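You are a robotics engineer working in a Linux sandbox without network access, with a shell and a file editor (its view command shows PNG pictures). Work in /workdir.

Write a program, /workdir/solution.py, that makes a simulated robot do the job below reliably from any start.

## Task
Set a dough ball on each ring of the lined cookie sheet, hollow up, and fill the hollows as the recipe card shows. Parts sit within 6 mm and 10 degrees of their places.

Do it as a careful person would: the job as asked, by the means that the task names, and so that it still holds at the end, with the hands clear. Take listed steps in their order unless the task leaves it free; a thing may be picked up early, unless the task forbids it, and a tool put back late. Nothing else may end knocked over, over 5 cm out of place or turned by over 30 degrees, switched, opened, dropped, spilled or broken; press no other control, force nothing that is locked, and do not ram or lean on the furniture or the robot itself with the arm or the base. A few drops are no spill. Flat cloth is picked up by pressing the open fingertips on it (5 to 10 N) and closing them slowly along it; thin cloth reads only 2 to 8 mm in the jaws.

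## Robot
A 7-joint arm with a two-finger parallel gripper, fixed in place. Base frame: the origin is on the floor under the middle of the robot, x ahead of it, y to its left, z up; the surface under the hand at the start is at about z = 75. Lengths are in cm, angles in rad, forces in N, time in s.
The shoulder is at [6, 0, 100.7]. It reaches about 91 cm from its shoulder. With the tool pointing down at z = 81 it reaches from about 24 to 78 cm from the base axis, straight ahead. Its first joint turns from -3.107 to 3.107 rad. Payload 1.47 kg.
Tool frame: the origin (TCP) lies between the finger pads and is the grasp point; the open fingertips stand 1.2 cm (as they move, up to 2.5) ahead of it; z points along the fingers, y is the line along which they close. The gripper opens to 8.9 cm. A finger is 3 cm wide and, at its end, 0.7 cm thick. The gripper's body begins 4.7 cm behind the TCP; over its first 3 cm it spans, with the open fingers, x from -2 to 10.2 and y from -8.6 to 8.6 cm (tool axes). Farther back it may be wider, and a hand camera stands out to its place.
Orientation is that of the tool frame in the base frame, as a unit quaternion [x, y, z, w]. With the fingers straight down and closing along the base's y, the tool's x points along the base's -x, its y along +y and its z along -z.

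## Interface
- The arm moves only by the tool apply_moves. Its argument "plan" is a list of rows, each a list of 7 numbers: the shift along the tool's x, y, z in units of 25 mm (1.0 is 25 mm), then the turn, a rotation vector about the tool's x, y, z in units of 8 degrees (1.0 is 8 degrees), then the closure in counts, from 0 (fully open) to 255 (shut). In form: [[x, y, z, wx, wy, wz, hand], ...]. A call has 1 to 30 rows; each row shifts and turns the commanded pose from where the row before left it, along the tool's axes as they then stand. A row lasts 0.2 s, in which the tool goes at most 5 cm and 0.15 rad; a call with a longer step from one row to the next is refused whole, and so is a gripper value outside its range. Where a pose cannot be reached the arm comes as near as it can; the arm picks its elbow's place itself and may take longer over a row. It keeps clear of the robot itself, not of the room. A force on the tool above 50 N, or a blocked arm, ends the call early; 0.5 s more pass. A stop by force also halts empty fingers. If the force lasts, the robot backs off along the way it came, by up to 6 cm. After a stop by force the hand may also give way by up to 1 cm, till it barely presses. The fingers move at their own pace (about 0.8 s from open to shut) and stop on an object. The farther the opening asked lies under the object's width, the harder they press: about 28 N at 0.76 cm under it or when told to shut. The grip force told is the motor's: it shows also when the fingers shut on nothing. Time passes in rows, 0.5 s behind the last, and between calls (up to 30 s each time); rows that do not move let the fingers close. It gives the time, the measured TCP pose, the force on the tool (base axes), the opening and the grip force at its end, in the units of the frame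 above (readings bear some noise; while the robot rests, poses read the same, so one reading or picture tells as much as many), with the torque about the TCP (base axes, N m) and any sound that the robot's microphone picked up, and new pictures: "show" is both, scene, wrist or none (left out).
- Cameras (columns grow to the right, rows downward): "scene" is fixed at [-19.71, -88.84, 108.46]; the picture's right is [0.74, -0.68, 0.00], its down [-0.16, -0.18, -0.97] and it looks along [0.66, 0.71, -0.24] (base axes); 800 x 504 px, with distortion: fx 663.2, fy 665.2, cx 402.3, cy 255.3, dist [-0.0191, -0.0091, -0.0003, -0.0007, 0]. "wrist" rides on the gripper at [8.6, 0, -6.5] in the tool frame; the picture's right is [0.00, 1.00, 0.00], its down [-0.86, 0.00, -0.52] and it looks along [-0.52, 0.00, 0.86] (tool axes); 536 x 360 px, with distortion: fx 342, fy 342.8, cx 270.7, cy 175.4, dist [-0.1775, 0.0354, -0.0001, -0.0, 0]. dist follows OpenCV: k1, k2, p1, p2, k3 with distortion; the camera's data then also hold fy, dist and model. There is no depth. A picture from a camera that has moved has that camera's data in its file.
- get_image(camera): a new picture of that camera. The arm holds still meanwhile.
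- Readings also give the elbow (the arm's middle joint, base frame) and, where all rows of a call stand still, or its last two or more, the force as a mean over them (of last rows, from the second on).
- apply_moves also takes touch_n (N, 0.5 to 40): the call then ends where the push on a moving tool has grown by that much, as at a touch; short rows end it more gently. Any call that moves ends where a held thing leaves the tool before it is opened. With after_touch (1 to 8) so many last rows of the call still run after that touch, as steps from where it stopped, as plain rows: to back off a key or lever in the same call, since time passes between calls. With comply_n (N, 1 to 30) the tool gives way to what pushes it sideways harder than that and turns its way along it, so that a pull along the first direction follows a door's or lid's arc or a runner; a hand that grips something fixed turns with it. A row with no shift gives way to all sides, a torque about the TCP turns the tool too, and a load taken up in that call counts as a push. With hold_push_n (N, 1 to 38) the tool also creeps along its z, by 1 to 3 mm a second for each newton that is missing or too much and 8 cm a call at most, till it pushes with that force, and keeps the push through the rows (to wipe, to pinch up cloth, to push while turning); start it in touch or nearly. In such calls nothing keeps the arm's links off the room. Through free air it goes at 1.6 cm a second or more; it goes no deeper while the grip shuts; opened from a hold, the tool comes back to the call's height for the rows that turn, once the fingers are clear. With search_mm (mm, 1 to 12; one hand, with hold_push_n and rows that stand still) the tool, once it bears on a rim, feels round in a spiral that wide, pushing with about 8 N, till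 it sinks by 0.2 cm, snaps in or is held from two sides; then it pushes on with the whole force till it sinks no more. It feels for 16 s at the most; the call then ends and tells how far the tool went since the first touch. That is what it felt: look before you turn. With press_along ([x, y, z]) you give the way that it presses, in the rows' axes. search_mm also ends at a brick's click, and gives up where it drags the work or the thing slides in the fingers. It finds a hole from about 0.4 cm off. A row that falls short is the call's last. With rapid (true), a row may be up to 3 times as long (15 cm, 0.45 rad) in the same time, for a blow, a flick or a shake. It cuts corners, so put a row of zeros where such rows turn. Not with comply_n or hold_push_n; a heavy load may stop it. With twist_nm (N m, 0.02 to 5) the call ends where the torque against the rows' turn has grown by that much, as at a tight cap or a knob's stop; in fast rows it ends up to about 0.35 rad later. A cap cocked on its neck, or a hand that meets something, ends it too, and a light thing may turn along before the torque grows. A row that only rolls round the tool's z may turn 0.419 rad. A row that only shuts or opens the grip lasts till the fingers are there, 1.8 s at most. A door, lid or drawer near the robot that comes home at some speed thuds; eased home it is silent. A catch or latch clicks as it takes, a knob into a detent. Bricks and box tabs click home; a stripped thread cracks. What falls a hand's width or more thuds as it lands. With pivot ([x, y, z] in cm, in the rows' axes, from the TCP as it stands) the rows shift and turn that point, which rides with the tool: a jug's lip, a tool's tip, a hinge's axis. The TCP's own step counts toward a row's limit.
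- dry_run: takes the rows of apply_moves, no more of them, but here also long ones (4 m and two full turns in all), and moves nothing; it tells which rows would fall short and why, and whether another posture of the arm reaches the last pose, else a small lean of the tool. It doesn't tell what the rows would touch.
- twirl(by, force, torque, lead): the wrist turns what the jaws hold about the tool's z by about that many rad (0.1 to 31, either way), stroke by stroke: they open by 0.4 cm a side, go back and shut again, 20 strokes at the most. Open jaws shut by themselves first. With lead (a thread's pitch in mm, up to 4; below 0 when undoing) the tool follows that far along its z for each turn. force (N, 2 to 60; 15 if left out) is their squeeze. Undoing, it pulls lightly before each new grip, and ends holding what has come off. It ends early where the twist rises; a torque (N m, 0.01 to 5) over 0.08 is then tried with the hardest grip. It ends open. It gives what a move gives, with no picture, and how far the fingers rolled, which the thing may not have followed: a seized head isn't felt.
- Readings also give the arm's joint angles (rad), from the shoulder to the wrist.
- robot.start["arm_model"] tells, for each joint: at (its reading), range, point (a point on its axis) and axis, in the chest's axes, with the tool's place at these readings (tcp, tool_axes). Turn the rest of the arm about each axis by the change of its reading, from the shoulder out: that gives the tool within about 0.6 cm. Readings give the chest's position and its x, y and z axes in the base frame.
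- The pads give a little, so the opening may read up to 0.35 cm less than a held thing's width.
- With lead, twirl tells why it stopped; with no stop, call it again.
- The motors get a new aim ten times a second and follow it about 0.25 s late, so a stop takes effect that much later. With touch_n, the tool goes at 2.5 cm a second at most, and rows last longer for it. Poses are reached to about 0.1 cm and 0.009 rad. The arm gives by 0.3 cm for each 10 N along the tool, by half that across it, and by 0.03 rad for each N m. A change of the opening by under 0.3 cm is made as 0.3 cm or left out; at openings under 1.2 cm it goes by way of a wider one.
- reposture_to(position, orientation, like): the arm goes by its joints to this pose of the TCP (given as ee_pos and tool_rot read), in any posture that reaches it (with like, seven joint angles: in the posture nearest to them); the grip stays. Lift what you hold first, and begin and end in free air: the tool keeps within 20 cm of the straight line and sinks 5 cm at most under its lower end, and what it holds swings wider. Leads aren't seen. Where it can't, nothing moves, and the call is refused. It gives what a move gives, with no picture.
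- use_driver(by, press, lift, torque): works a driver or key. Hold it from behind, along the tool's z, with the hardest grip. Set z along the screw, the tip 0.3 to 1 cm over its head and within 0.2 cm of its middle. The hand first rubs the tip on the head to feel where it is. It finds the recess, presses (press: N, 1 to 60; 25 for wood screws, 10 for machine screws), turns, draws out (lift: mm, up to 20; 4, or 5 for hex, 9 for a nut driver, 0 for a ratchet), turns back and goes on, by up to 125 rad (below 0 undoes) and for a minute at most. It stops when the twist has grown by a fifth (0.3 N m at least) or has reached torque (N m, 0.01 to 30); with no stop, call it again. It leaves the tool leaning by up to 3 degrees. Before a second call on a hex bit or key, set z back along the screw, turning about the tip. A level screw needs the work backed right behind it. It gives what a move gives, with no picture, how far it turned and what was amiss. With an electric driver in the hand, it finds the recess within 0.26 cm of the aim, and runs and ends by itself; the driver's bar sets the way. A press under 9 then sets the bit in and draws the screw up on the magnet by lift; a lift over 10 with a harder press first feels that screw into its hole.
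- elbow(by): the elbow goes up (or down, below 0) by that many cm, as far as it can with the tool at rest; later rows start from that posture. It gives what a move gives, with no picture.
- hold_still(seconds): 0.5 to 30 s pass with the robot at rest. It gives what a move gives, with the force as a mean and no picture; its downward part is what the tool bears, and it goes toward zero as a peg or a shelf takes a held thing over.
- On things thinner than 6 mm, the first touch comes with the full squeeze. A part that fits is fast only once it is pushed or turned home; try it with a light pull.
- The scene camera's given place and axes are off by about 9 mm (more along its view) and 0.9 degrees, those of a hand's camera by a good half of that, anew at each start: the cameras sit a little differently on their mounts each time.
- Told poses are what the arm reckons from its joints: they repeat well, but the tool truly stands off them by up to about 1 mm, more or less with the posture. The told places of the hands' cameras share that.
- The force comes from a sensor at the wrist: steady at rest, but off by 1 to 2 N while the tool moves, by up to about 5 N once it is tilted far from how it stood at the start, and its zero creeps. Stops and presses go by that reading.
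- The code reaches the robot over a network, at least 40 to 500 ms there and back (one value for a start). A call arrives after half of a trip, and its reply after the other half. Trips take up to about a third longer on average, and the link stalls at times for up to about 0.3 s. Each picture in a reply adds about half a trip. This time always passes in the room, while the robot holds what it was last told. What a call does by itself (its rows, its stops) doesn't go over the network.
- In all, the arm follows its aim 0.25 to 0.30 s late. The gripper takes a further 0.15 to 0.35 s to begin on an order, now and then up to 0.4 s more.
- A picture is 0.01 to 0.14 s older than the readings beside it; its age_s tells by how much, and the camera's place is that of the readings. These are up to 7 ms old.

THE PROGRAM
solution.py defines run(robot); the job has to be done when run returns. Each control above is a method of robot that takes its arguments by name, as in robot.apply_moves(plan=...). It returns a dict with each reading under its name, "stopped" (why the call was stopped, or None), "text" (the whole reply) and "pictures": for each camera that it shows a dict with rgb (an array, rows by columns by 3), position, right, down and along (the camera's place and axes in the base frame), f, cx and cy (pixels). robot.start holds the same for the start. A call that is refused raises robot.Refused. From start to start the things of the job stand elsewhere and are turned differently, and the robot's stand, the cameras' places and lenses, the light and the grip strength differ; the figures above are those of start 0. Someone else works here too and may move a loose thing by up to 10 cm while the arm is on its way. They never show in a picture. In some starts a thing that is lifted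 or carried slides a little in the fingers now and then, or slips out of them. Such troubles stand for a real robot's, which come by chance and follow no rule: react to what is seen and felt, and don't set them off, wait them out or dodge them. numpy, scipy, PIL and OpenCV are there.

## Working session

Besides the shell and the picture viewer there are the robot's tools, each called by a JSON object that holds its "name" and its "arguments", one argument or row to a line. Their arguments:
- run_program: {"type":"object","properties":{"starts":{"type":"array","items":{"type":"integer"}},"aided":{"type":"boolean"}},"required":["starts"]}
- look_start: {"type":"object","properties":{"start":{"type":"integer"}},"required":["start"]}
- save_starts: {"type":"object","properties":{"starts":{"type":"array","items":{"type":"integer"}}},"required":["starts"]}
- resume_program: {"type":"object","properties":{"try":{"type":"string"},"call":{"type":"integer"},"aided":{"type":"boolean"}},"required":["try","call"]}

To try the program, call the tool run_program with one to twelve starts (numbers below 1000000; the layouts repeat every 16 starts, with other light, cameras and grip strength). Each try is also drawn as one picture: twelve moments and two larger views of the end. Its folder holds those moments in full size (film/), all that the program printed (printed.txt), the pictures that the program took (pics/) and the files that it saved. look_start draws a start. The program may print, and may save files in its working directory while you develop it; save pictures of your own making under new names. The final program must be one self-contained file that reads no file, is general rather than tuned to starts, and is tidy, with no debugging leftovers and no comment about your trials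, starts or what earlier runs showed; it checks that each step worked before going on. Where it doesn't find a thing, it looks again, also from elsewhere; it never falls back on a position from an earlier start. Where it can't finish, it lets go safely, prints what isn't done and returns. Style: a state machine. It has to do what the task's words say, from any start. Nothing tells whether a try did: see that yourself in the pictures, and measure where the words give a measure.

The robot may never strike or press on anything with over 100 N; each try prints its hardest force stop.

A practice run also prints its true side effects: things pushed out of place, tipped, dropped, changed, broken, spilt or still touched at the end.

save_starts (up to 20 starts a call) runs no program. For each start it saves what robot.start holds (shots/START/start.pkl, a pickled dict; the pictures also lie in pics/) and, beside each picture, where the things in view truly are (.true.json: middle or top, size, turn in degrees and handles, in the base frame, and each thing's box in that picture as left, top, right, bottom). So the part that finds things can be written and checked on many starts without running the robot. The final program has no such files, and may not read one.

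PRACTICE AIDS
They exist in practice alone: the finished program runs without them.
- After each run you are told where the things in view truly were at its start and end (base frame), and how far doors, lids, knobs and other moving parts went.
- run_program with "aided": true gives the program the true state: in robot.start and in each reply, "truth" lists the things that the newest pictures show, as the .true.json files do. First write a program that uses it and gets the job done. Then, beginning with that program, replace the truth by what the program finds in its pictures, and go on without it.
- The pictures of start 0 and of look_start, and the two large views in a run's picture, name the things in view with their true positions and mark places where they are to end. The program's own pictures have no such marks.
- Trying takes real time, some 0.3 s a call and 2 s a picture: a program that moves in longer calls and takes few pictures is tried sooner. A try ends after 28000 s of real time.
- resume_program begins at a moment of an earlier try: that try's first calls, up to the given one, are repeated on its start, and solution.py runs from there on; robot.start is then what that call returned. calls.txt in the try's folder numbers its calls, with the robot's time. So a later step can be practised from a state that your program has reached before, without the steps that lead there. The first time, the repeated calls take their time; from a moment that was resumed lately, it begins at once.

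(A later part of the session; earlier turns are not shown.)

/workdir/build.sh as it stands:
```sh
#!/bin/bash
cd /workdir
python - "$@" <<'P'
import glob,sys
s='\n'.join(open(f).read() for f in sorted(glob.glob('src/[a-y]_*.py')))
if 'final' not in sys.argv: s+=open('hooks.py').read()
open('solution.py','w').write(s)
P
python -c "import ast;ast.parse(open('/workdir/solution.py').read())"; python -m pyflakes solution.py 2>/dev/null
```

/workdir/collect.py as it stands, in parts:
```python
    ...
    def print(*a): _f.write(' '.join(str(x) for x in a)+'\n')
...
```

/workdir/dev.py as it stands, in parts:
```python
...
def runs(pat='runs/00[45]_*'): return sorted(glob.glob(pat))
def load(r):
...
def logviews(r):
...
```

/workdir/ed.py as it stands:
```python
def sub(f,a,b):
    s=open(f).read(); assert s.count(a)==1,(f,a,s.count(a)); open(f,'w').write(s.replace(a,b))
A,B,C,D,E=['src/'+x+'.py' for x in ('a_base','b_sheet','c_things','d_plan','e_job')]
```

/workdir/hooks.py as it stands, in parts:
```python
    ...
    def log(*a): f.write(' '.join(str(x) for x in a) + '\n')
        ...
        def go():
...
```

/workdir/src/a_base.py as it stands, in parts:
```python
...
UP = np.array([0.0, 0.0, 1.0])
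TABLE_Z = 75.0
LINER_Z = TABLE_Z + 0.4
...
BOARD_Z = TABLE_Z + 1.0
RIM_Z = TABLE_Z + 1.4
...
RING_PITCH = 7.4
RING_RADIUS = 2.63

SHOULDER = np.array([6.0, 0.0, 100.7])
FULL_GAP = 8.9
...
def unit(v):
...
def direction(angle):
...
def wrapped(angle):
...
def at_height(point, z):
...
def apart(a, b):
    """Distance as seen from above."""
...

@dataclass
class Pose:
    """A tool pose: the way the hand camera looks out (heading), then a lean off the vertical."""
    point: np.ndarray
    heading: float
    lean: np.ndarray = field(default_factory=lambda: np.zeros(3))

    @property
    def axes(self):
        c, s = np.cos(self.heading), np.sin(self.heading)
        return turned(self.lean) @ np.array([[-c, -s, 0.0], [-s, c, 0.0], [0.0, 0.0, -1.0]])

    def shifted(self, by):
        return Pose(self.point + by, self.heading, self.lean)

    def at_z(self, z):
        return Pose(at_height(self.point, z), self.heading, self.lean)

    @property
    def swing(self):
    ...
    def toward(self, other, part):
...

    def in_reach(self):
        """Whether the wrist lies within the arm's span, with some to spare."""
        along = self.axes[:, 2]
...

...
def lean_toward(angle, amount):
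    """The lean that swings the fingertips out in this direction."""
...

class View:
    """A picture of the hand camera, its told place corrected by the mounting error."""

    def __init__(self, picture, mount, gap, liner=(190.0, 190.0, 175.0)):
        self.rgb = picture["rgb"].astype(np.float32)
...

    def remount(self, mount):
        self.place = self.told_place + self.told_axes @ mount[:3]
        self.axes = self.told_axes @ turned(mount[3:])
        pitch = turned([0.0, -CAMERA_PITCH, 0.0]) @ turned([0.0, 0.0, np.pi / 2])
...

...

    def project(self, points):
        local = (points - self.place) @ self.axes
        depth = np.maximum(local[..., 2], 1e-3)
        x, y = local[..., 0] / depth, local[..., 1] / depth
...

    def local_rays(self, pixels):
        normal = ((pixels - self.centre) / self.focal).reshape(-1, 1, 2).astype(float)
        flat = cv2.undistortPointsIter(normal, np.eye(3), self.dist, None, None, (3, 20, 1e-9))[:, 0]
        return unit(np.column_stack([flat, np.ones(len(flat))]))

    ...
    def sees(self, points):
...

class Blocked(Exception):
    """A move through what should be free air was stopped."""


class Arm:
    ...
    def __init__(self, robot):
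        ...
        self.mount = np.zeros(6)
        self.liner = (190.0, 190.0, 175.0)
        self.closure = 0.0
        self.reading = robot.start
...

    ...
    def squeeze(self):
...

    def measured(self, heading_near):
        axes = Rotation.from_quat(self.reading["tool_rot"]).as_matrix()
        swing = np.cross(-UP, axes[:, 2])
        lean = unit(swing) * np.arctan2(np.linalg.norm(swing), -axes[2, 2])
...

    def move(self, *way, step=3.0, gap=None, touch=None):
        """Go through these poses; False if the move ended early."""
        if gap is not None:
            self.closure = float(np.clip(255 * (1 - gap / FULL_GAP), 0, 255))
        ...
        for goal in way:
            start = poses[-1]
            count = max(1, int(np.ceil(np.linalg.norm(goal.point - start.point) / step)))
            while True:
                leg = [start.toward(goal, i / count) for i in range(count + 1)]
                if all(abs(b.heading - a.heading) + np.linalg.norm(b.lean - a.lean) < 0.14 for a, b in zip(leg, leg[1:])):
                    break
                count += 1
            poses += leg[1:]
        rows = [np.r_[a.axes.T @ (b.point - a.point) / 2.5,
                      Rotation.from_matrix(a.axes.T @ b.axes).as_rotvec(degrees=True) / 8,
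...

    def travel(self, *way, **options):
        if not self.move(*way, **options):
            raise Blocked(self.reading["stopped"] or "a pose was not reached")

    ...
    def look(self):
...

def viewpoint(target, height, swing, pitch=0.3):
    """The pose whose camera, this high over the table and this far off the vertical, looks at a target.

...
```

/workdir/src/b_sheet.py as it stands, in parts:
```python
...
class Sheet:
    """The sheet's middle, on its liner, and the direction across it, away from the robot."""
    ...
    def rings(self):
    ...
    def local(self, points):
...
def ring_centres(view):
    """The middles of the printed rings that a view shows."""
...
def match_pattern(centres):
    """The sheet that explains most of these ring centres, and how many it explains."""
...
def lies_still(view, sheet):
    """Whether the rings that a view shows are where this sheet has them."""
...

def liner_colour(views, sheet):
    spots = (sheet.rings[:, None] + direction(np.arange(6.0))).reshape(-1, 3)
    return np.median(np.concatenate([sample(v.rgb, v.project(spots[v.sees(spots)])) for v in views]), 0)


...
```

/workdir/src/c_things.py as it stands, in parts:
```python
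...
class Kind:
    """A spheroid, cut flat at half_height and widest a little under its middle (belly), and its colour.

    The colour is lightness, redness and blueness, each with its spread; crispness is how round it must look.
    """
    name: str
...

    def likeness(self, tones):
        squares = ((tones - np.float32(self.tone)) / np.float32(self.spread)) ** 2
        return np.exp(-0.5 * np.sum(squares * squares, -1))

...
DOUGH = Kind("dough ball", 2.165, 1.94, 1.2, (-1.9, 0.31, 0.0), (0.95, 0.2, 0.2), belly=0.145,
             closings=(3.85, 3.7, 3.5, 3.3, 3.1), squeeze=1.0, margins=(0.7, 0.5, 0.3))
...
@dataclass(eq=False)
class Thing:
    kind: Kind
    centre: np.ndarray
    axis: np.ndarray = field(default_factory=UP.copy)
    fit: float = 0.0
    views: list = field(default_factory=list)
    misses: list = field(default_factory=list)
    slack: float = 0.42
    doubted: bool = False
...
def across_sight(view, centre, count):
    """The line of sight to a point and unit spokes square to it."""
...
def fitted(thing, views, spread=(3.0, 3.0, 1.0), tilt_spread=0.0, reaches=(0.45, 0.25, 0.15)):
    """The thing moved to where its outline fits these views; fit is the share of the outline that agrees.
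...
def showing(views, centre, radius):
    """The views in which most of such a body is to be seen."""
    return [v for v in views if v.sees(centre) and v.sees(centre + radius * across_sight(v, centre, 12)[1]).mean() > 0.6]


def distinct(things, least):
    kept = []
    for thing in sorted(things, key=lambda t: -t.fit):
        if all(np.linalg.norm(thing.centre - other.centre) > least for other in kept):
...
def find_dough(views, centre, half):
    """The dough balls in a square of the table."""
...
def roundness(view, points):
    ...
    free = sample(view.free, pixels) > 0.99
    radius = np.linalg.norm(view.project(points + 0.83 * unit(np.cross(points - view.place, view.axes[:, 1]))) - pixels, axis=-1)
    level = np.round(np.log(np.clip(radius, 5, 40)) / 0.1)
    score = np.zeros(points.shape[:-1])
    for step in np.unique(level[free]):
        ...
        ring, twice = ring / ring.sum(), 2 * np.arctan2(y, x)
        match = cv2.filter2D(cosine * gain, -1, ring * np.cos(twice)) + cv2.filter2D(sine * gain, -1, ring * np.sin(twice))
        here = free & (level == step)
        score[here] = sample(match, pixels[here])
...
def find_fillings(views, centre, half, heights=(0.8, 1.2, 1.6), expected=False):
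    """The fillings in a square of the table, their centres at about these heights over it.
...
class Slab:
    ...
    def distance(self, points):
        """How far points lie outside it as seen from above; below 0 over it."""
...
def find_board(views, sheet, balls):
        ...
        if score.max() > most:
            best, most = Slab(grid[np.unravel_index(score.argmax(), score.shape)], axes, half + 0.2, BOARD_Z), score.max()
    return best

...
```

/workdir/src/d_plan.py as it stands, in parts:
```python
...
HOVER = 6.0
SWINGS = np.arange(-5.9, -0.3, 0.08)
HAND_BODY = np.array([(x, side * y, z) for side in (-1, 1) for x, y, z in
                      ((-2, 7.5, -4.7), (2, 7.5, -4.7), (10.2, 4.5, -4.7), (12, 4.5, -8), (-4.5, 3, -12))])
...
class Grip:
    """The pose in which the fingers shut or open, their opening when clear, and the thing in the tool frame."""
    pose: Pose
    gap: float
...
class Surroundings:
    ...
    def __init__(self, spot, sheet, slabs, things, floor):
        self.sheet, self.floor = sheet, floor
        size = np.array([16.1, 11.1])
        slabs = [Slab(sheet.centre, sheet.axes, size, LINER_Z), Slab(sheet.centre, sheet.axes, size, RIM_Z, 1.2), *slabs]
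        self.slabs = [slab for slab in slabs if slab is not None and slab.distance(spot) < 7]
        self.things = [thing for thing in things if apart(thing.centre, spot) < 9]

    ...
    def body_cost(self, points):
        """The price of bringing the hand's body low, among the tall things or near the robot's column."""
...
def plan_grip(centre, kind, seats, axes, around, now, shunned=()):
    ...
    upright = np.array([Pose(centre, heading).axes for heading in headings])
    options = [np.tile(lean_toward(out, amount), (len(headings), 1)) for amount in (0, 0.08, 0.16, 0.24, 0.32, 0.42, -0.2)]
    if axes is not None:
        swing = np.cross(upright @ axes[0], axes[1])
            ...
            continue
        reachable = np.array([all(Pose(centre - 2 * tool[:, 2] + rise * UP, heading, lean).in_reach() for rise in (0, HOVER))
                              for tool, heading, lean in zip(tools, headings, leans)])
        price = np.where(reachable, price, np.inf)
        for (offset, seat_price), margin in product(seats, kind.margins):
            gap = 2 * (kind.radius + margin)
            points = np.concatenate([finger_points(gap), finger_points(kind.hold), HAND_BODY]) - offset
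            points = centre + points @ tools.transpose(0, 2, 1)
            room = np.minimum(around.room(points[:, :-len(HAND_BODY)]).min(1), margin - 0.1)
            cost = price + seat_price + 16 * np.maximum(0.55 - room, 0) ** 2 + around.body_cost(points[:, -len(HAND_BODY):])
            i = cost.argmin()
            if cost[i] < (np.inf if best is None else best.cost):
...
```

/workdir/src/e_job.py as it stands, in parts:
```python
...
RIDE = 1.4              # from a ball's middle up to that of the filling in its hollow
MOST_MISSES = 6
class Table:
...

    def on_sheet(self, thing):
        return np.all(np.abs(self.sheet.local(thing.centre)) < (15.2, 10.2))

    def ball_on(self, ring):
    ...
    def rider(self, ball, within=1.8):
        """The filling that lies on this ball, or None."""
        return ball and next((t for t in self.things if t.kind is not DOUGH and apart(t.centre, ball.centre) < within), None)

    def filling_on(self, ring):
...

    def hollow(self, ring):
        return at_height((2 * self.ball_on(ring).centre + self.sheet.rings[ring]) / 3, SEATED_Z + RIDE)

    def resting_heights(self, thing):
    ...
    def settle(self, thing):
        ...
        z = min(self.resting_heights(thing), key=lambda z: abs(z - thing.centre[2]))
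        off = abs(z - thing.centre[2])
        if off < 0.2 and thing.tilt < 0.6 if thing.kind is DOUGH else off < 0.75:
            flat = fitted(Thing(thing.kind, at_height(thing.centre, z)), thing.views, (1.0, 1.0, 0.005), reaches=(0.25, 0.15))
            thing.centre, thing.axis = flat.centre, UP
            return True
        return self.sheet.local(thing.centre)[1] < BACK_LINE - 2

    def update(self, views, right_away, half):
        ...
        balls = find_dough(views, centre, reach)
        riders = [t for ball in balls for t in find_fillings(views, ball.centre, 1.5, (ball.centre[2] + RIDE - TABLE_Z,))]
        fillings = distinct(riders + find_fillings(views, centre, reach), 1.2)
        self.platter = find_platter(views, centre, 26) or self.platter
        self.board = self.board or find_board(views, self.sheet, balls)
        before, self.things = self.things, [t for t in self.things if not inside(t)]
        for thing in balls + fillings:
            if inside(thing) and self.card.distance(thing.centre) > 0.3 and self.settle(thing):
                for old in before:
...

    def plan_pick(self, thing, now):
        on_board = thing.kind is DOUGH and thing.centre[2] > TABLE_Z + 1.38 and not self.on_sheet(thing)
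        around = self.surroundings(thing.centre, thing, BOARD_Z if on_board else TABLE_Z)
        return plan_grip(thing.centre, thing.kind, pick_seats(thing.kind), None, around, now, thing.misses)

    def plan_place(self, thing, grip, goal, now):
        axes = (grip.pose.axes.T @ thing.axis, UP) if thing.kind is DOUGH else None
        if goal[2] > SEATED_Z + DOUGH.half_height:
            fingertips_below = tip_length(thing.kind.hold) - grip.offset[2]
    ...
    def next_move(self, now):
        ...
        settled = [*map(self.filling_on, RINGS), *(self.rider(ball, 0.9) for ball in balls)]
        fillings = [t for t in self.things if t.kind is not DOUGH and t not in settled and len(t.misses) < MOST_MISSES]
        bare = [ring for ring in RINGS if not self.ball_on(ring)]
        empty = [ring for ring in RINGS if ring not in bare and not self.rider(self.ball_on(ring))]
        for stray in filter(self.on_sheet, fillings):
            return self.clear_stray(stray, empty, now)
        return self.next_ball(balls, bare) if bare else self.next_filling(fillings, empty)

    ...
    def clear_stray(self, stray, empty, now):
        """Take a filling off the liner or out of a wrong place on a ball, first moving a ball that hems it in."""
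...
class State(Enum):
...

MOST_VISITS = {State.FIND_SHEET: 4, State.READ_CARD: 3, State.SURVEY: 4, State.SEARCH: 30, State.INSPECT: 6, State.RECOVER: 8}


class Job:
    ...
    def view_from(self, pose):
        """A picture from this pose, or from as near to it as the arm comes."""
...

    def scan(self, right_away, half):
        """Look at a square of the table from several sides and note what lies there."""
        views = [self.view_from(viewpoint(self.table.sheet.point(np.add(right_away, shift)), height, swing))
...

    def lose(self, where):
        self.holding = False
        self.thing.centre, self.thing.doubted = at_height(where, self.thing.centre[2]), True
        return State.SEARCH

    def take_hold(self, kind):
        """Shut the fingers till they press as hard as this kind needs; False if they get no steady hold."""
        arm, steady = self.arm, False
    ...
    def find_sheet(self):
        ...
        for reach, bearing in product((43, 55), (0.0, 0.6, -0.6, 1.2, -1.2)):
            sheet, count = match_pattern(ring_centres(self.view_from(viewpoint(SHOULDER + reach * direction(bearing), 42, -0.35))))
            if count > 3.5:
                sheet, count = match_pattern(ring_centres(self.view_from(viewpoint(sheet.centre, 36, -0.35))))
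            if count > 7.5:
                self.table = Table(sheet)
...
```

```bash
cd /workdir && python summ.py 021 150; python grasps.py 021; cat runs/021_*/printed.txt
cat > evalt.py <<'P'
import sys
exec(open('dev.py').read())
for r in runs('runs/%s_*'%sys.argv[1]):
    L=load(r)['log']; T={}
    ins=[d for d in L if d['tag']=='inspect'][-5:]
    tr=[t for d in ins for t in (d['truth'] or [])]
    sh=[t for t in tr if 'sheet' in t['name']]
    if not sh: print(r,'no truth'); continue
    sh=sh[0]; f=L[-1]['info']['sheet'][1]
    f0=np.radians(sh['turn']+90) if 'turn' in sh else f
    f0=f+wrapped(2*(f0-f))/2
    S=Sheet(at_height(sh['centre'],LINER_Z),f0); out=[];pat=''
    for ring in S.rings:
        b=min((t for t in tr if 'dough' in t['name']),key=lambda t:apart(t['centre'],ring))
        x=min((t for t in tr if t['name'].split()[0] in('hazelnut','candied','white')),key=lambda t:apart(t['centre'],ring))
        out.append((apart(b['centre'],ring),b['tilt'],apart(x['centre'],ring),apart(x['centre'],b['centre']))); pat+=x['name'][0] if out[-1][2]<1 else '?'
    print(r,pat,'max ball off,tilt,fill off,fill-ball',np.max(out,0).round(2),'turn err',round(np.degrees(f0-f),1))
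P
python evalt.py 021
```

```text
== runs/021_start12 elbow (108.6, 353, [0.428, 1.15, -0.572, 0.935, 0.579, 1.108, 2.452]) squeeze {'dough ball': 13.7, 'white drop': 8.1, 'hazelnut': 7.6, 'cherry': 5.6} SURVEY:1 GRASP:21 SEARCH:0 INSPECT:1 RECOVER:0
   #52 t=102 SURVEY -> CHOOSE (7.9s counts [10, 5, 2, 4]
   #84 t=165 CHECK -> CHOOSE (0.0s) dough ball [63.19 25.01 76.6 ] uv [8.11 6.8 ] tilt 0 goal [7.4 6.4] off 0.81 err [-0.01 -0.09  0.  ] tilt 0
   #215 apply 10 ee [51.93 35.64 78.31] F [0.3, 0.2, -0.4] gap 3.91 sq 1.7 stopped in row 10: the held thing left the tool; the commanded pose is
   #410 t=766 INSPECT -> CHOOSE (5. counts [10, 5, 2, 4]
== runs/021_start2 elbow (110.1, 329, [-0.079, 1.073, -0.052, 0.981, 0.054, 0.929, 0.571]) squeeze {'dough ball': 10.1, 'white drop': 10.0, 'hazelnut': 7.8, 'cherry': 5.9} SURVEY:1 GRASP:20 SEARCH:1 INSPECT:1 RECOVER:0
   #298 t=563 APPROACH -> SEARCH (0.5s) cherry [ 75.58 -11.55  75.8 ] uv [42.19 -3.18] tilt 0 goal [ 0.  -6.4] off 42.29  | swing -3.73 lean 0.08 gap 3.1
   #406 t=775 CHECK -> CHOOSE (0.1s) white drop [40.27 28.82 78.  ] uv [-11.33   0.32] tilt 0 goal [-11.2  -0. ] off 0.35
== runs/021_start5 elbow (110.2, 335, [0.054, 1.073, -0.23, 0.96, 0.225, 1.129, 0.661]) squeeze {'dough ball': 17.0, 'white drop': 13.3, 'hazelnut': 8.5, 'cherry': 6.3} SURVEY:1 GRASP:20 SEARCH:0 INSPECT:1 RECOVER:0
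== runs/021_start6 elbow (108.5, 307, [-0.934, 1.131, -0.12, 0.935, 0.147, 0.766, -0.023]) squeeze {'dough ball': 15.6, 'white drop': 13.6, 'hazelnut': 11.0, 'cherry': 10.8} SURVEY:1 GRASP:22 SEARCH:1 INSPECT:2 RECOVER:0
   #52 t=119 SURVEY -> CHOOSE (7.3s counts [10, 5, 2, 4]
   #134 apply 20 ee [ 44.64 -14.18  82.18] F [0.4, -0.2, 0.0] gap 3.89 sq 0.2 stopped in row 13: the held thing left the tool; the commanded pose is
   #138 t=302 CARRY -> SEARCH (0.0s)  | swing -5.34 lean 0.00 gap 5.7 offs [0.   0.   1.75] cost 0.01
   #149 t=331 SEARCH -> CHOOSE (1.5 counts [10, 5, 2, 4]
   #251 t=552 CHECK -> CHOOSE (0.0s) dough ball [ 50.31 -17.66  76.6 ] uv [-7.2   6.09] tilt 0 goal [-7.4  6.4] off 0.38 err [-0.19  0.14  0.  ] tilt 0
== runs/021_start8 elbow (107.9, 223, [0.037, 1.154, -0.281, 0.883, 0.318, 0.895, -0.012]) squeeze {'dough ball': 5.4, 'white drop': 14.0, 'hazelnut': 9.4, 'cherry': 5.5} SURVEY:1 GRASP:20 SEARCH:0 INSPECT:1 RECOVER:0
   #52 t=103 SURVEY -> CHOOSE (8.3s counts [10, 5, 2, 4]
   #392 t=753 INSPECT -> CHOOSE (5. counts [10, 5, 2, 4]
== runs/021_start9 elbow (116.6, 320, [-0.36, 0.869, -0.705, 1.513, 0.632, 0.997, 1.121]) squeeze {'dough ball': 4.6, 'white drop': 9.8, 'hazelnut': 6.2, 'cherry': 5.6} SURVEY:1 GRASP:21 SEARCH:1 INSPECT:1 RECOVER:0
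   #165 apply 10 ee [43.35 -5.74 78.66] F [0.3, 0.2, 0.3] gap 3.87 sq 1.3 stopped in row 8: the held thing left the tool; the commanded pose is
   #169 t=338 CHECK -> CHOOSE (0.1s) dough ball [42.54 -5.24 76.6 ] uv [-4.22 -1.03] tilt 0 goal [-3.7  0. ] off 1.16 err [0.14 0.06 0.  ] tilt 0
   #204 t=403 APPROACH -> SEARCH (0.0s) dough ball [43.79 37.37 77.2 ] uv [-46.83   0.16] tilt 0 goal [-7.4  6.4] off 39.92  | swing -3.90 lean 0.00 gap 
   #246 apply 10 ee [43.06  1.59 78.51] F [-1.2, 0.2, 1.3] gap 3.93 sq 3.0 stopped in row 10: the held thing left the tool; the commanded pose is
runs/021_start12 d3.89/2.6(2) d3.89/1.7(2) d3.91/1.8(2) d3.89/2.9(3) d3.91/2.3(2) d3.96/3.0(2) d3.89/2.4(2) d3.96/1.8(7) d3.96/2.0(2) d3.91/1.8(2) d3.91/2.4(2) w1.56/7.5(2) h1.52/5.6(2) w1.61/7.6(2) h1.56/6.4(2) c1.68/5.0(2) c1.61/4.9(2) h1.56/6.2(2) h1.61/7.3(2) w1.61/7.8(2) w1.63/7.4(2)
runs/021_start2 d3.94/2.4(4) d3.94/2.3(5) d3.94/2.7(2) d3.98/1.6(4) d3.94/2.6(4) d3.94/2.0(4) d3.94/2.4(4) d3.98/2.3(4) d3.94/2.3(2) d3.98/2.2(5) w1.6/7.4(2) h1.6/7.8(2) w1.6/9.0(2) h1.52/5.8(2) c1.68/5.6(2) c1.64/5.1(3) h1.56/7.5(2) w1.64/9.0(2) h1.56/5.5(2) w1.64/9.1(2)
runs/021_start5 d3.95/2.4(7) d3.92/1.8(2) d3.95/3.1(2) d3.92/2.5(2) d3.92/3.6(2) d3.92/2.5(2) d3.92/3.2(3) d3.95/2.8(3) d3.95/2.8(2) d3.92/2.3(2) w1.6/9.1(2) h1.6/7.8(2) w1.71/12.7(2) h1.57/8.0(2) c1.6/5.4(2) c1.65/6.2(2) h1.6/7.9(2) w1.6/8.4(2) h1.51/4.7(2) w1.6/8.1(2)
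runs/021_start6 d3.82/2.9(5) d3.82/4.4(2) d3.89/3.1(6) d3.92/2.5(5) d3.96/2.5(2):sX d3.92/2.5(3) d3.92/1.9(4) d3.96/3.3(2) d3.96/2.7(2) d3.89/3.6(2) d3.92/3.2(5) d3.96/1.6(6) w1.55/10.3(2) h1.55/10.4(2) w1.51/10.0(2) h1.55/9.4(2) c1.66/10.5(2) c1.66/7.1(2) h1.51/10.2(2) w1.58/12.5(2) w1.58/10.7(2) h1.58/10.4(2)
runs/021_start8 d3.93/2.1(5) d3.96/2.4(4) d3.96/1.8(2) d3.96/1.7(2) d3.99/2.6(2) d3.96/2.3(2) d3.93/2.3(2) d3.93/2.5(2) d3.96/2.6(2) d3.96/2.2(2) w1.92/13.7(2) h1.56/5.7(2) h1.59/6.1(2) w1.59/8.3(2) c1.59/4.4(2) c1.65/5.3(2) h1.68/9.2(2) w1.56/6.4(2) w1.59/7.1(2) h1.59/7.3(2)
runs/021_start9 d3.87/2.3(3) d3.93/1.8(4) d3.93/2.3(2) d3.96/2.0(2) d3.93/2.4(2) d3.96/2.6(2) d3.87/1.2(2) d3.96/1.8(2) d3.93/1.8(2) d3.96/1.9(4) d3.93/3.8(2) w1.59/7.1(2) h1.56/6.0(2) w1.59/7.1(2) h1.59/5.9(2) c1.65/5.5(2) c1.59/4.5(2) h1.59/5.4(2) w1.77/9.8(2) h1.59/5.2(2) w1.59/6.8(2)
runs/021_start12 hcww?h???? max ball off,tilt,fill off,fill-ball [0.19 0.   7.42 7.35] turn err 0.0
runs/021_start2 ?????hwwch max ball off,tilt,fill off,fill-ball [ 0.32  0.   12.71 12.59] turn err 0.0
runs/021_start5 hcw???w?ch max ball off,tilt,fill off,fill-ball [0.21 0.   7.58 7.64] turn err 0.0
runs/021_start6 hcw??h?w?? max ball off,tilt,fill off,fill-ball [0.22 0.   7.4  7.58] turn err 0.0
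runs/021_start8 h???h?wwc? max ball off,tilt,fill off,fill-ball [0.24 0.   7.63 7.64] turn err 0.0
runs/021_start9 hc???hww?? max ball off,tilt,fill off,fill-ball [0.21 0.   7.37 7.36] turn err 0.0
```

```bash
cd /workdir && awk '/^#6[89] |^#7[0-9] /{p=1} /^#9[0-9] /{p=0} p' runs/021_start12/dbg.txt | cut -c1-200; echo; awk '/^#15[0-9] /{p=1} /^#17[2-9] /{p=0} p' runs/021_start9/dbg.txt | cut -c1-200; grep -h -E "SURVEY ->|INSPECT ->" runs/021_start{12,8,6}/dbg.txt | sed -E 's/d\([^)]*\) //g'; tail -42 runs/021_start6/dbg.txt | grep -v "^  " | cut -c1-200
```

```text
#68 t=136 CHECK -> CHOOSE (0.0s) dough ball [60.53 18.06 76.6 ] uv [11.1  -0.01] tilt 0 goal [11.1 -0. ] off 0.02 err [ 0.03 -0.14  0.  ] tilt 0
#70 t=140 APPROACH -> GRASP (0.1s) dough ball [28.53 34.52 77.  ] uv [-23.23 -10.81] tilt 0 goal [7.4 6.4] off 35.13 err [ 0.13 -0.08  0.2 ] tilt 30 | swing -4.94 lean 0.00 gap 5.7 offs [0.   0.   1.7
     #71 apply 5 ee [28.53 34.57 81.93] F [-0.1, 0.1, 0.0] gap 5.75 sq 0.1  
     #72 apply 16 ee [28.59 34.52 78.71] F [-0.1, 0.4, -0.1] gap 5.75 sq 0.1  
     #73 apply 1 ee [28.58 34.51 78.74] F [-0.3, 0.1, 0.4] gap 3.89 sq 2.3  
     #74 apply 1 ee [28.58 34.51 78.74] F [-0.3, 0.1, 0.6] gap 3.89 sq 1.7  
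#74 t=148 GRASP -> CARRY (0.0s) 
     #75 apply 6 ee [28.58 34.47 82.3 ] F [-0.3, 0.2, -0.5] gap 3.89 sq 1.6  
     #76 apply 24 ee [62.39 25.29 82.22] F [-0.3, 0.2, -0.5] gap 3.89 sq 2.7  
#77 t=155 CARRY -> SET_DOWN (0.1s)  | swing -5.50 lean 0.00 gap 5.7 offs [0.   0.   1.75] cost 0.05
     #78 apply 1 ee [62.41 25.19 82.22] F [-0.2, 0.3, -0.5] gap 3.89 sq 1.7  
     #79 apply 10 ee [62.37 25.28 79.35] F [-0.1, 0.1, -0.4] gap 3.84 sq 1.8  
     #80 apply 10 ee [62.41 25.26 78.96] F [0.0, 0.2, -0.2] gap 3.84 sq 1.8 stopped in row 7: the force on the tool changed by as much as was aske 
     #81 apply 1 ee [62.41 25.27 78.98] F [0.1, 0.2, 0.1] gap 5.73 sq 0.1  
     #82 apply 4 ee [62.39 25.23 81.52] F [0.1, 0.2, -0.3] gap 5.73 sq 0.0  
#82 t=164 SET_DOWN -> CHECK (0.0s) 
#84 t=165 CHECK -> CHOOSE (0.0s) dough ball [63.19 25.01 76.6 ] uv [8.11 6.8 ] tilt 0 goal [7.4 6.4] off 0.81 err [-0.01 -0.09  0.  ] tilt 0
#86 t=167 APPROACH -> GRASP (0.1s) dough ball [63.18 25.   76.61] uv [8.11 6.79] tilt 0 goal [7.4 6.4] off 0.80 err [-0.02 -0.1   0.01] tilt 0 | swing -5.66 lean 0.00 gap 5.7 offs [0.   0.   1.75] cos
     #87 apply 5 ee [63.13 25.01 81.62] F [0.0, 0.1, 0.2] gap 5.73 sq 0.1  
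     #88 apply 17 ee [63.21 24.95 78.32] F [-0.1, 0.1, 0.1] gap 5.73 sq 0.0  
     #89 apply 1 ee [63.21 24.96 78.37] F [-0.2, 0.1, 0.5] gap 3.91 sq 2.4  
     #90 apply 1 ee [63.21 24.96 78.37] F [-0.2, 0.1, 0.5] gap 3.91 sq 1.8  

#151 t=305 SET_DOWN -> CHECK (0.0s) 
#153 t=306 CHECK -> CHOOSE (0.0s) dough ball [50.07 -9.42 76.6 ] uv [-0.05  6.51] tilt 0 goal [-0.   6.4] off 0.11 err [0.07 0.08 0.  ] tilt 0
#155 t=311 APPROACH -> GRASP (0.1s) dough ball [30.25 28.96 76.91] uv [-38.4  -13.37] tilt 46 goal [-3.7  0. ] off 37.19 err [0.05 0.06 0.01] tilt 41 | swing -5.90 lean 0.00 gap 5.7 offs [0.   0.   1.
     #156 apply 5 ee [30.3  28.99 81.87] F [-0.5, 0.1, -0.3] gap 5.73 sq 0.1  
     #157 apply 17 ee [30.34 28.99 78.65] F [-0.1, 0.2, -0.3] gap 5.73 sq 0.0  
     #158 apply 1 ee [30.33 28.99 78.65] F [-0.5, 0.1, -0.4] gap 3.87 sq 1.2  
     #159 apply 1 ee [30.34 28.99 78.65] F [-0.6, 0.2, -0.3] gap 3.87 sq 1.2  
#159 t=320 GRASP -> CARRY (0.0s) 
     #160 apply 7 ee [30.31 28.96 82.28] F [-0.3, 0.0, -0.4] gap 3.87 sq 0.9  
     #161 apply 27 ee [43.4  -5.77 82.27] F [-0.4, 0.4, -0.3] gap 3.87 sq 0.8  
#162 t=328 CARRY -> SET_DOWN (0.2s)  | swing -1.98 lean 0.08 gap 5.7 offs [0.   0.   1.75] cost 4.61
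     #163 apply 1 ee [43.41 -5.76 82.28] F [-0.5, 0.2, -0.1] gap 3.87 sq 0.8  
     #164 apply 10 ee [43.35 -5.73 79.42] F [-0.1, 0.1, -0.5] gap 3.87 sq 0.9  
     #165 apply 10 ee [43.35 -5.74 78.66] F [0.3, 0.2, 0.3] gap 3.87 sq 1.3 stopped in row 8: the held thing left the tool; the commanded pose is  
     #166 apply 1 ee [43.34 -5.73 78.65] F [-0.6, 0.6, -0.2] gap 5.76 sq 0.9  
     #167 apply 4 ee [43.36 -5.79 81.17] F [-0.4, 0.0, -0.1] gap 5.76 sq 0.0  
#167 t=337 SET_DOWN -> CHECK (0.0s) 
#169 t=338 CHECK -> CHOOSE (0.1s) dough ball [42.54 -5.24 76.6 ] uv [-4.22 -1.03] tilt 0 goal [-3.7  0. ] off 1.16 err [0.14 0.06 0.  ] tilt 0
#171 t=340 APPROACH -> GRASP (0.1s) dough ball [42.51 -5.24 76.6 ] uv [-4.22 -1.06] tilt 0 goal [-3.7  0. ] off 1.18 err [0.11 0.06 0.  ] tilt 0 | swing -1.98 lean 0.00 gap 5.7 offs [0.   0.   1.75] c
     #172 apply 5 ee [42.54 -5.25 81.53] F [-0.9, 0.7, -0.3] gap 5.76 sq 0.0  
     #173 apply 16 ee [42.54 -5.25 78.36] F [-0.5, 0.3, -0.4] gap 5.76 sq 0.0  
     #174 apply 1 ee [42.52 -5.26 78.38] F [-0.5, 0.5, 0.3] gap 3.96 sq 2.0  
     #175 apply 1 ee [42.52 -5.26 78.38] F [-0.5, 0.2, 0.3] gap 3.96 sq 1.8  
#52 t=102 SURVEY -> CHOOSE (7.9s) h(-20.2,-8.6,76.60) h(25.6,0.8,76.60) h(19.3,-10.8,76.60) h(37.4,2.3,76.60) c(33.5,-9.7,76.60) w(35.3,-1.2,76.60) w(19.5,-7.2,76.60) c(40.8,-2.9,75.80) w(24.9,-3.5,76.60) w(23.6,7.4,75.80) h(28.1,6.7,75.80) N=21
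#410 t=766 INSPECT -> CHOOSE (5.4s) h(-20.2,-8.6,76.60) h(3.8,-0.0,78.00) h(-7.3,6.5,78.00) h(7.4,-6.4,78.00) h(-3.8,-0.2,78.00) w(-7.4,-6.4,78.00) w(11.0,-0.1,78.00) w(7.4,6.4,78.00) w(-11.0,0.0,78.00) c(-0.0,6.2,78.00) c(0.0,-6.4,78.00) N=21
#52 t=103 SURVEY -> CHOOSE (8.3s) h(-45.8,-14.4,75.80) h(20.0,-3.8,76.60) h(24.9,-11.7,76.60) c(30.9,-15.9,75.80) w(43.7,-5.6,75.80) c(30.9,-4.6,76.60) w(25.8,-7.0,76.60) w(26.9,4.9,75.80) w(35.8,1.9,76.60) h(34.9,-15.0,75.80) h(17.5,-11.2,75.80) N=21
#392 t=753 INSPECT -> CHOOSE (5.5s) h(-45.8,-14.4,75.80) h(3.6,-0.1,78.00) h(7.4,-6.4,78.00) w(-7.3,-6.4,78.00) h(-7.6,6.3,78.00) c(-0.0,6.7,78.00) c(0.0,-6.4,78.00) h(-3.9,-0.3,78.00) w(-11.2,-0.2,78.00) w(7.4,6.3,78.00) w(11.0,-0.1,78.00) N=21
#52 t=119 SURVEY -> CHOOSE (7.3s) h(-46.9,-13.8,78.25) h(33.1,-11.6,76.60) h(26.6,-10.5,76.60) h(20.0,-4.5,76.60) c(25.9,-2.1,76.60) c(41.0,-8.6,75.80) w(30.4,4.0,75.80) w(40.0,4.0,75.80) w(36.2,-2.8,76.60) w(17.8,-13.7,75.80) h(26.4,3.4,75.80) N=21
#426 t=921 INSPECT -> CHOOSE (4.9s) h(26.4,3.4,75.80) h(-3.6,0.1,78.20) h(7.4,-6.3,78.26) h(3.9,-0.0,78.24) w(-7.3,-6.4,78.00) w(-11.2,0.0,78.00) c(-0.0,6.3,78.00) c(0.1,-6.4,78.24) w(11.1,0.1,78.29) w(7.3,6.5,78.21) N=20
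#454 t=992 INSPECT -> CHOOSE (5.1s) h(7.4,-6.4,78.00) h(3.8,-0.1,78.00) h(-3.7,0.1,78.00) h(-7.5,6.5,78.00) w(-7.4,-6.5,78.00) w(11.0,0.0,78.00) w(-11.3,0.0,78.00) c(-0.1,6.2,78.00) c(0.0,-6.5,78.00) w(7.2,6.4,78.00) N=20
#397 t=857 SET_DOWN -> CHECK (0.0s) 
#399 t=859 CHECK -> CHOOSE (0.1s) white drop [ 37.72 -17.46  78.  ] uv [-7.41 -6.51] tilt 0 goal [-7.4 -6.5] off 0.06 err [-0.18  0.14 -0.  ] tilt 0
#401 t=864 APPROACH -> GRASP (1.4s) white drop [ 30.59 -42.69  75.8 ] uv [ 17.83 -13.64] tilt 0 goal [-11.2  -0. ] off 32.09  | swing -3.51 lean 0.00 gap 3.1 offs [0.7  0.   2.04] cost 0.55
#405 t=875 GRASP -> CARRY (0.0s) 
#408 t=883 CARRY -> SET_DOWN (0.1s)  | swing -4.24 lean 0.00 gap 3.1 offs [0.7  0.   2.04] cost 4.94
#413 t=892 SET_DOWN -> CHECK (0.0s) 
#415 t=894 CHECK -> CHOOSE (0.1s) white drop [ 44.23 -13.7   78.  ] uv [-11.17   0.  ] tilt 0 goal [-11.2  -0. ] off 0.07 
#415 t=894 CHOOSE -> INSPECT (0.0s) 
#426 t=921 INSPECT -> CHOOSE (4.9s) h(26.4,3.4,75.80) d(-7.3,-6.5,76.60) d(7.5,-6.5,76.86) d(7.4,6.4,76.81) d(0.1,6.4,76.60) d(-3.6,0.1,76.80) d(3.9,-0.1,76.84) d(0.1,-6.4,76.84) d(-7.4,6.5,76.60) d(1
#428 t=932 APPROACH -> GRASP (0.5s) hazelnut [ 47.59 -51.25  75.79] uv [26.39  3.36] tilt 0 goal [-7.4  6.5] off 33.92 err [-0.21  0.25  0.09] tilt 125 | swing -5.34 lean 0.00 gap 3.0 offs [0.35 0.   
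#432 t=942 GRASP -> CARRY (0.0s) 
#435 t=950 CARRY -> SET_DOWN (0.1s)  | swing -5.82 lean 0.00 gap 3.0 offs [0.35 0.   2.04] cost 4.91
#440 t=960 SET_DOWN -> CHECK (0.0s) 
#443 t=963 CHECK -> CHOOSE (0.1s) hazelnut [ 50.7  -17.34  78.  ] uv [-7.52  6.47] tilt 0 goal [-7.4  6.5] off 0.13 err [-0.3   0.16  0.1 ] tilt 125
#443 t=963 CHOOSE -> INSPECT (0.0s) 
#454 t=992 INSPECT -> CHOOSE (5.1s) d(-7.4,-6.5,76.60) d(7.4,-6.5,76.60) d(7.3,6.3,76.60) d(-0.0,6.4,76.60) d(-7.5,6.5,76.60) d(0.0,-6.4,76.60) d(3.8,-0.1,76.60) d(11.1,-0.1,76.60) d(-3.7,0.1,76.60) d
#454 t=992 CHOOSE -> FINISH (0.0s) 
#455 t=999 FINISH -> None (0.0s) 
elbow (108.5, 307, [-0.934, 1.131, -0.12, 0.935, 0.147, 0.766, -0.023]) squeeze {'dough ball': 15.6, 'white drop': 13.6, 'hazelnut': 11.0, 'cherry': 10.8}
visits {'FIND_SHEET': 1, 'CALIBRATE': 1, 'READ_CARD': 1, 'SURVEY': 1, 'CHOOSE': 25, 'APPROACH': 22, 'GRASP': 22, 'CARRY': 22, 'SET_DOWN': 21, 'CHECK': 21, 'SEARCH': 1, 'INSPECT': 2, 'RECOVER': 0, 'FIN
```

```bash
cd /workdir && cp -r src src_bak21 && awk 'length>120{print FILENAME":"FNR": "length}' src/*.py; python - <<'P'
exec(open('dev.py').read())
# how tilted / how high do truly flat balls on the sheet look in scans?
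import itertools
for r in runs('runs/021_*'):
    L=logviews(r); ins=[d['v'] for d in L if d['tag']=='inspect'][:5]
    S=Sheet(*L[-1]['info']['sheet'])
    B=find_dough(ins,S.centre,16)
    B=[b for b in B if np.all(np.abs(S.local(b.centre))<(15,10))]
    print(r,len(B),'dz',np.round([b.centre[2]-76.6 for b in B],2),'tilt',np.round([b.tilt for b in B],2),[int(lies_still(v,S)) for v in ins])
P
```

```text
src/a_base.py:255: 122
src/c_things.py:154: 121
src/c_things.py:194: 129
src/c_things.py:203: 123
src/c_things.py:297: 122
src/d_plan.py:34: 121
src/d_plan.py:65: 123
src/d_plan.py:81: 125
src/d_plan.py:89: 124
src/e_job.py:33: 125
src/e_job.py:63: 126
src/e_job.py:76: 122
src/e_job.py:195: 126
src/e_job.py:300: 131
runs/021_start12 10 dz [-0.    0.02  0.02  0.01  0.   -0.04  0.02 -0.04 -0.03 -0.  ] tilt [0.05 0.1  0.12 0.06 0.11 0.27 0.1  0.22 0.16 0.09] [1, 1, 1, 1, 1]
runs/021_start2 10 dz [0.14 0.07 0.07 0.09 0.12 0.09 0.09 0.08 0.1  0.16] tilt [0.05 0.03 0.03 0.09 0.13 0.21 0.1  0.14 0.14 0.15] [1, 1, 1, 1, 1]
runs/021_start5 10 dz [ 0.   -0.02 -0.03  0.01 -0.02 -0.03  0.02 -0.   -0.01  0.  ] tilt [0.03 0.06 0.13 0.11 0.1  0.13 0.13 0.04 0.08 0.09] [1, 1, 1, 1, 1]
runs/021_start6 10 dz [0.17 0.26 0.21 0.16 0.2  0.24 0.24 0.18 0.29 0.13] tilt [0.13 0.02 0.17 0.18 0.04 0.15 0.04 0.17 0.17 0.35] [1, 1, 1, 1, 1]
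runs/021_start8 10 dz [ 0.05  0.08  0.02 -0.    0.02  0.03  0.04  0.06  0.03  0.04] tilt [0.07 0.06 0.09 0.12 0.08 0.13 0.04 0.06 0.06 0.04] [1, 1, 1, 1, 1]
runs/021_start9 10 dz [0.04 0.03 0.05 0.03 0.02 0.04 0.03 0.01 0.11 0.05] tilt [0.04 0.07 0.05 0.04 0.1  0.04 0.05 0.14 0.05 0.12] [1, 1, 1, 1, 1]
```

```bash
cd /workdir && python - <<'P'
from ed import *
# ---- base
sub(A,'''            start = poses[-1]
            count = max(1, int(np.ceil(np.linalg.norm(goal.point - start.point) / step)))
            while True:
                leg = [start.toward(goal, i / count) for i in range(count + 1)]
                if all(abs(b.heading - a.heading) + np.linalg.norm(b.lean - a.lean) < 0.14 for a, b in zip(leg, leg[1:])):
                    break
                count += 1
            poses += leg[1:]
''','''            poses += poses[-1].steps_to(goal, step)
''')
sub(A,'''    def in_reach(self):
''','''    def steps_to(self, goal, step):
        """Poses on the way to a goal, about this far apart and with no more turn between them than a row allows."""
        count = max(1, int(np.ceil(np.linalg.norm(goal.point - self.point) / step)))
        while True:
            way = [self.toward(goal, i / count) for i in range(count + 1)]
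            if all(abs(b.heading - a.heading) + np.linalg.norm(b.lean - a.lean) < 0.14 for a, b in zip(way, way[1:])):
                return way[1:]
            count += 1

    def in_reach(self):
''')
sub(A,'''        """Go through these poses; False if the move ended early."""
''','''        """Go through these poses, with this opening and ending at a touch of this force; False if it ended early."""
''')
sub(A,'''    def travel(self, *way, **options):
''','''    def travel(self, *way, **options):
        """A move that has to arrive."""
''')
sub(A,'''    def measured(self, heading_near):
''','''    def measured(self, heading_near):
        """The pose that the readings tell, its heading within half a turn of the given one."""
''')
sub(A,'''def viewpoint(target''','''def viewpoint(target''')
sub(A,'''class View:
''','''# ---------------------------------------------------------------- the hand camera

class View:
''')
sub(A,'''class Blocked(Exception):
''','''# ---------------------------------------------------------------- the arm

class Blocked(Exception):
''')
sub(A,'''    def __init__(self, picture, mount, gap, liner=(190.0, 190.0, 175.0)):''','''    def __init__(self, picture, mount, gap, liner):''')
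sub(A,'''        self.liner = (190.0, 190.0, 175.0)
''','''        self.liner = np.ones(3)
''')
sub(A,'''    def remount(self, mount):
''','''    def remount(self, mount):
        """Apply a mounting error: a shift and a rotation vector, in the camera's axes."""
''')
sub(A,'''    def project(self, points):
''','''    def project(self, points):
        """The pixels at which points appear."""
''')
sub(A,'''    def local_rays(self, pixels):
''','''    def local_rays(self, pixels):
        """The rays through pixels, in the camera's axes."""
''')
# ---- sheet
sub(B,'''def liner_colour(views, sheet):
''','''def liner_colour(views, sheet):
    """The liner's colour in this light, taken inside the rings."""
''')
# ---- things
sub(C,'''    """A spheroid, cut flat at half_height and widest a little under its middle (belly), and its colour.

    The colour is lightness, redness and blueness, each with its spread; crispness is how round it must look.
    """''','''    """A kind of thing: its shape, its look and how it is gripped.

    The shape is a spheroid, cut flat at half_height and widest a little under its middle (belly).
    The tone is lightness, redness and blueness, each with its spread; crispness is how round it must look.
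    closings are the openings that are asked in turn until the fingers press with squeeze.
    margins are the gaps that the open fingers may leave on each side of it.
    """''')
sub(C,'''    def likeness(self, tones):
''','''    def likeness(self, tones):
        """Near 1 for tones of this kind, near 0 for others."""
''')
sub(C,'''class Thing:
    kind: Kind
''','''class Thing:
    """A dough ball or a filling, as it was last seen.

    misses holds the headings with which grips failed, slack how far off its ring's middle it may be seen.
    It is doubted once a close view has missed it, and confirmed if a search finds it there all the same.
    """
    kind: Kind
''')
sub(C,'''    return [v for v in views if v.sees(centre) and v.sees(centre + radius * across_sight(v, centre, 12)[1]).mean() > 0.6]
''','''    return [view for view in views
            if view.sees(centre) and view.sees(centre + radius * across_sight(view, centre, 12)[1]).mean() > 0.6]
''')
sub(C,'''def distinct(things, least):
''','''def distinct(things, least):
    """Of things that lie closer together than this, the one that fits best."""
''')
sub(C,'''    radius = np.linalg.norm(view.project(points + 0.83 * unit(np.cross(points - view.place, view.axes[:, 1]))) - pixels, axis=-1)
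    level = np.round(np.log(np.clip(radius, 5, 40)) / 0.1)
''','''    rims = view.project(points + 0.83 * unit(np.cross(points - view.place, view.axes[:, 1])))
    level = np.round(np.log(np.clip(np.linalg.norm(rims - pixels, axis=-1), 5, 40)) / 0.1)
''')
sub(C,'''        match = cv2.filter2D(cosine * gain, -1, ring * np.cos(twice)) + cv2.filter2D(sine * gain, -1, ring * np.sin(twice))
''','''        match = (cv2.filter2D(cosine * gain, -1, ring * np.cos(twice))
                 + cv2.filter2D(sine * gain, -1, ring * np.sin(twice)))
''')
sub(C,'''            best, most = Slab(grid[np.unravel_index(score.argmax(), score.shape)], axes, half + 0.2, BOARD_Z), score.max()
''','''            most = score.max()
            best = Slab(grid[np.unravel_index(score.argmax(), score.shape)], axes, half + 0.2, BOARD_Z)
''')
sub(C,'''@dataclass
class Slab:''','''# ---------------------------------------------------------------- the platter and the board

@dataclass
class Slab:''')
# ---- plan
sub(D,'''        size = np.array([16.1, 11.1])
        slabs = [Slab(sheet.centre, sheet.axes, size, LINER_Z), Slab(sheet.centre, sheet.axes, size, RIM_Z, 1.2), *slabs]
        self.slabs = [slab for slab in slabs if slab is not None and slab.distance(spot) < 7]
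''','''        base = Slab(sheet.centre, sheet.axes, SHEET_HALF, LINER_Z)
        rim = Slab(sheet.centre, sheet.axes, SHEET_HALF, RIM_Z, wall=1.2)
        self.slabs = [slab for slab in (base, rim, *slabs) if slab is not None and slab.distance(spot) < 7]
''')
sub(A,'''RING_RADIUS = 2.63
''','''RING_RADIUS = 2.63
SHEET_HALF = np.array([16.1, 11.1])
''')
sub(D,'''    options = [np.tile(lean_toward(out, amount), (len(headings), 1)) for amount in (0, 0.08, 0.16, 0.24, 0.32, 0.42, -0.2)]
''','''    options = [np.tile(lean_toward(out, amount), (len(headings), 1)) for amount in LEANS]
''')
sub(D,'''HAND_BODY =''','''LEANS = (0, 0.08, 0.16, 0.24, 0.32, 0.42, -0.2)
HAND_BODY =''')
sub(D,'''        reachable = np.array([all(Pose(centre - 2 * tool[:, 2] + rise * UP, heading, lean).in_reach() for rise in (0, HOVER))
                              for tool, heading, lean in zip(tools, headings, leans)])
        price = np.where(reachable, price, np.inf)
''','''        poses = [Pose(centre - 2 * tool[:, 2], heading, lean) for tool, heading, lean in zip(tools, headings, leans)]
        price = np.where([pose.in_reach() and pose.shifted(HOVER * UP).in_reach() for pose in poses], price, np.inf)
''')
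sub(D,'''            points = centre + points @ tools.transpose(0, 2, 1)
            room = np.minimum(around.room(points[:, :-len(HAND_BODY)]).min(1), margin - 0.1)
            cost = price + seat_price + 16 * np.maximum(0.55 - room, 0) ** 2 + around.body_cost(points[:, -len(HAND_BODY):])
''','''            fingers, body = np.split(centre + points @ tools.transpose(0, 2, 1), [-len(HAND_BODY)], axis=1)
            room = np.minimum(around.room(fingers).min(1), margin - 0.1)
            cost = price + seat_price + 16 * np.maximum(0.55 - room, 0) ** 2 + around.body_cost(body)
''')
sub(D,'''    """The pose in which the fingers shut or open, their opening when clear, and the thing in the tool frame."""
''','''    """A planned grip or release.

    It holds the pose in which the fingers shut or open, their opening when clear, the thing's middle in the
    tool frame, the room that is left beside the fingers, and how awkward it all is.
    """
''')
# ---- job
sub(E,'''        return ball and next((t for t in self.things if t.kind is not DOUGH and apart(t.centre, ball.centre) < within), None)
''','''        return ball and next((t for t in self.fillings if apart(t.centre, ball.centre) < within), None)
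''')
sub(E,'''    def on_sheet(self, thing):
        return np.all(np.abs(self.sheet.local(thing.centre)) < (15.2, 10.2))
''','''    @property
    def fillings(self):
        return [t for t in self.things if t.kind is not DOUGH]

    def on_sheet(self, thing):
        return np.all(np.abs(self.sheet.local(thing.centre)) < SHEET_HALF - 0.9)
''')
sub(E,'''    def hollow(self, ring):
''','''    def hollow(self, ring):
        """The place for the middle of this ring's filling."""
''')
sub(E,'''        off = abs(z - thing.centre[2])
        if off < 0.2 and thing.tilt < 0.6 if thing.kind is DOUGH else off < 0.75:
            flat = fitted(Thing(thing.kind, at_height(thing.centre, z)), thing.views, (1.0, 1.0, 0.005), reaches=(0.25, 0.15))
            thing.centre, thing.axis = flat.centre, UP
            return True
''','''        slack = 0.75 if thing.kind is not DOUGH else 0.4 if self.on_sheet(thing) else 0.2
        if abs(z - thing.centre[2]) < slack and thing.tilt < 0.6:
            flat = Thing(thing.kind, at_height(thing.centre, z))
            thing.centre, thing.axis = fitted(flat, thing.views, (1.0, 1.0, 0.005), reaches=(0.25, 0.15)).centre, UP
            return True
''')
sub(E,'''        riders = [t for ball in balls for t in find_fillings(views, ball.centre, 1.5, (ball.centre[2] + RIDE - TABLE_Z,))]
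        fillings = distinct(riders + find_fillings(views, centre, reach), 1.2)
''','''        fillings = find_fillings(views, centre, reach)
        for ball in balls:
            if ball.tilt < 0.45 or self.on_sheet(ball):
                fillings += find_fillings(views, ball.centre, 1.5, (ball.centre[2] + RIDE - TABLE_Z,))
''')
sub(E,'''        for thing in balls + fillings:
''','''        for thing in balls + distinct(fillings, 1.2):
''')
sub(E,'''        fillings = [t for t in self.things if t.kind is not DOUGH and t not in settled and len(t.misses) < MOST_MISSES]
''','''        fillings = [t for t in self.fillings if t not in settled and len(t.misses) < MOST_MISSES]
''')
sub(E,'''        for stray in filter(self.on_sheet, fillings):
            return self.clear_stray(stray, empty, now)
''','''        strays = [t for t in fillings if self.on_sheet(t)]
        if strays:
            return self.clear_stray(strays[0], empty, now)
''')
sub(E,'''    def plan_pick(self, thing, now):
''','''    def plan_pick(self, thing, now):
        """The grip with which to take a thing, coming from the pose now."""
''')
sub(E,'''    def plan_place(self, thing, grip, goal, now):
''','''    def plan_place(self, thing, grip, goal, now):
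        """The release that leaves a held thing at the goal: a ball level, a filling with the fingers off the dough."""
''')
sub(E,'''MOST_VISITS = {State.FIND_SHEET: 4, State.READ_CARD: 3, State.SURVEY: 4, State.SEARCH: 30, State.INSPECT: 6, State.RECOVER: 8}
''','''MOST_VISITS = {State.FIND_SHEET: 4, State.READ_CARD: 3, State.SURVEY: 4,
               State.SEARCH: 30, State.INSPECT: 6, State.RECOVER: 8}
''')
sub(E,'''            sheet, count = match_pattern(ring_centres(self.view_from(viewpoint(SHOULDER + reach * direction(bearing), 42, -0.35))))
            if count > 3.5:
                sheet, count = match_pattern(ring_centres(self.view_from(viewpoint(sheet.centre, 36, -0.35))))
''','''            sheet, count = self.look_for_rings(SHOULDER + reach * direction(bearing), 42)
            if count > 3.5:
                sheet, count = self.look_for_rings(sheet.centre, 36)
''')
sub(E,'''    def scan(self, right_away, half):
''','''    def look_for_rings(self, spot, height):
        return match_pattern(ring_centres(self.view_from(viewpoint(spot, height, -0.35))))

    def scan(self, right_away, half):
''')
sub(E,'''    def lose(self, where):
''','''    def lose(self, where):
        """The thing is not where it was thought to be: go and search around this place."""
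''')
sub(E,'''    def take_hold(self, kind):
''','''    # Gripping

    def take_hold(self, kind):
''')
for name,doc in dict(
 find_sheet="Look over the table, sector by sector, until the sheet's rings are seen.",
 calibrate="Measure the sheet's place and the camera's mounting on the rings.",
 read_card="Read the card, from further places if need be.",
 survey="Note the things left of the sheet, on it and right of it; if some are missing, look wider.",
 search="Look all around the place where the thing was lost.",
 choose="Choose the next thing and its place.",
 approach="Hover over the thing and check that it still lies there.",
 grasp="Lower the fingers about the thing and shut them.",
 carry="Take the thing over its place and check that it is still held and the sheet still there.",
 set_down="Lower the thing till it stands or touches, and let go.",
 check="See where the thing came to lie; if that is off its place, it is chosen again.",
 inspect="Look over the whole sheet before calling the job done.",
 recover="After a blocked move: back off upward and take up the job again.",
 finish="Tell what is not done, let go of anything held and lift the hand clear.").items():
    sub(E,"    def %s(self):\n"%name,'    def %s(self):\n        """%s"""\n'%(name,doc))
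P
awk 'length>120{print FILENAME":"FNR": "length}' src/*.py; ./build.sh; sed -n '/^class Job/,/^def run/p' src/e_job.py | head -5; grep -n "tones" src/b_sheet.py src/a_base.py
```

```text
class Job:
    """The state machine. Each state is a method that returns the next state."""

    def __init__(self, robot):
        self.arm = Arm(robot)
src/a_base.py:182:    def tones(self):
```

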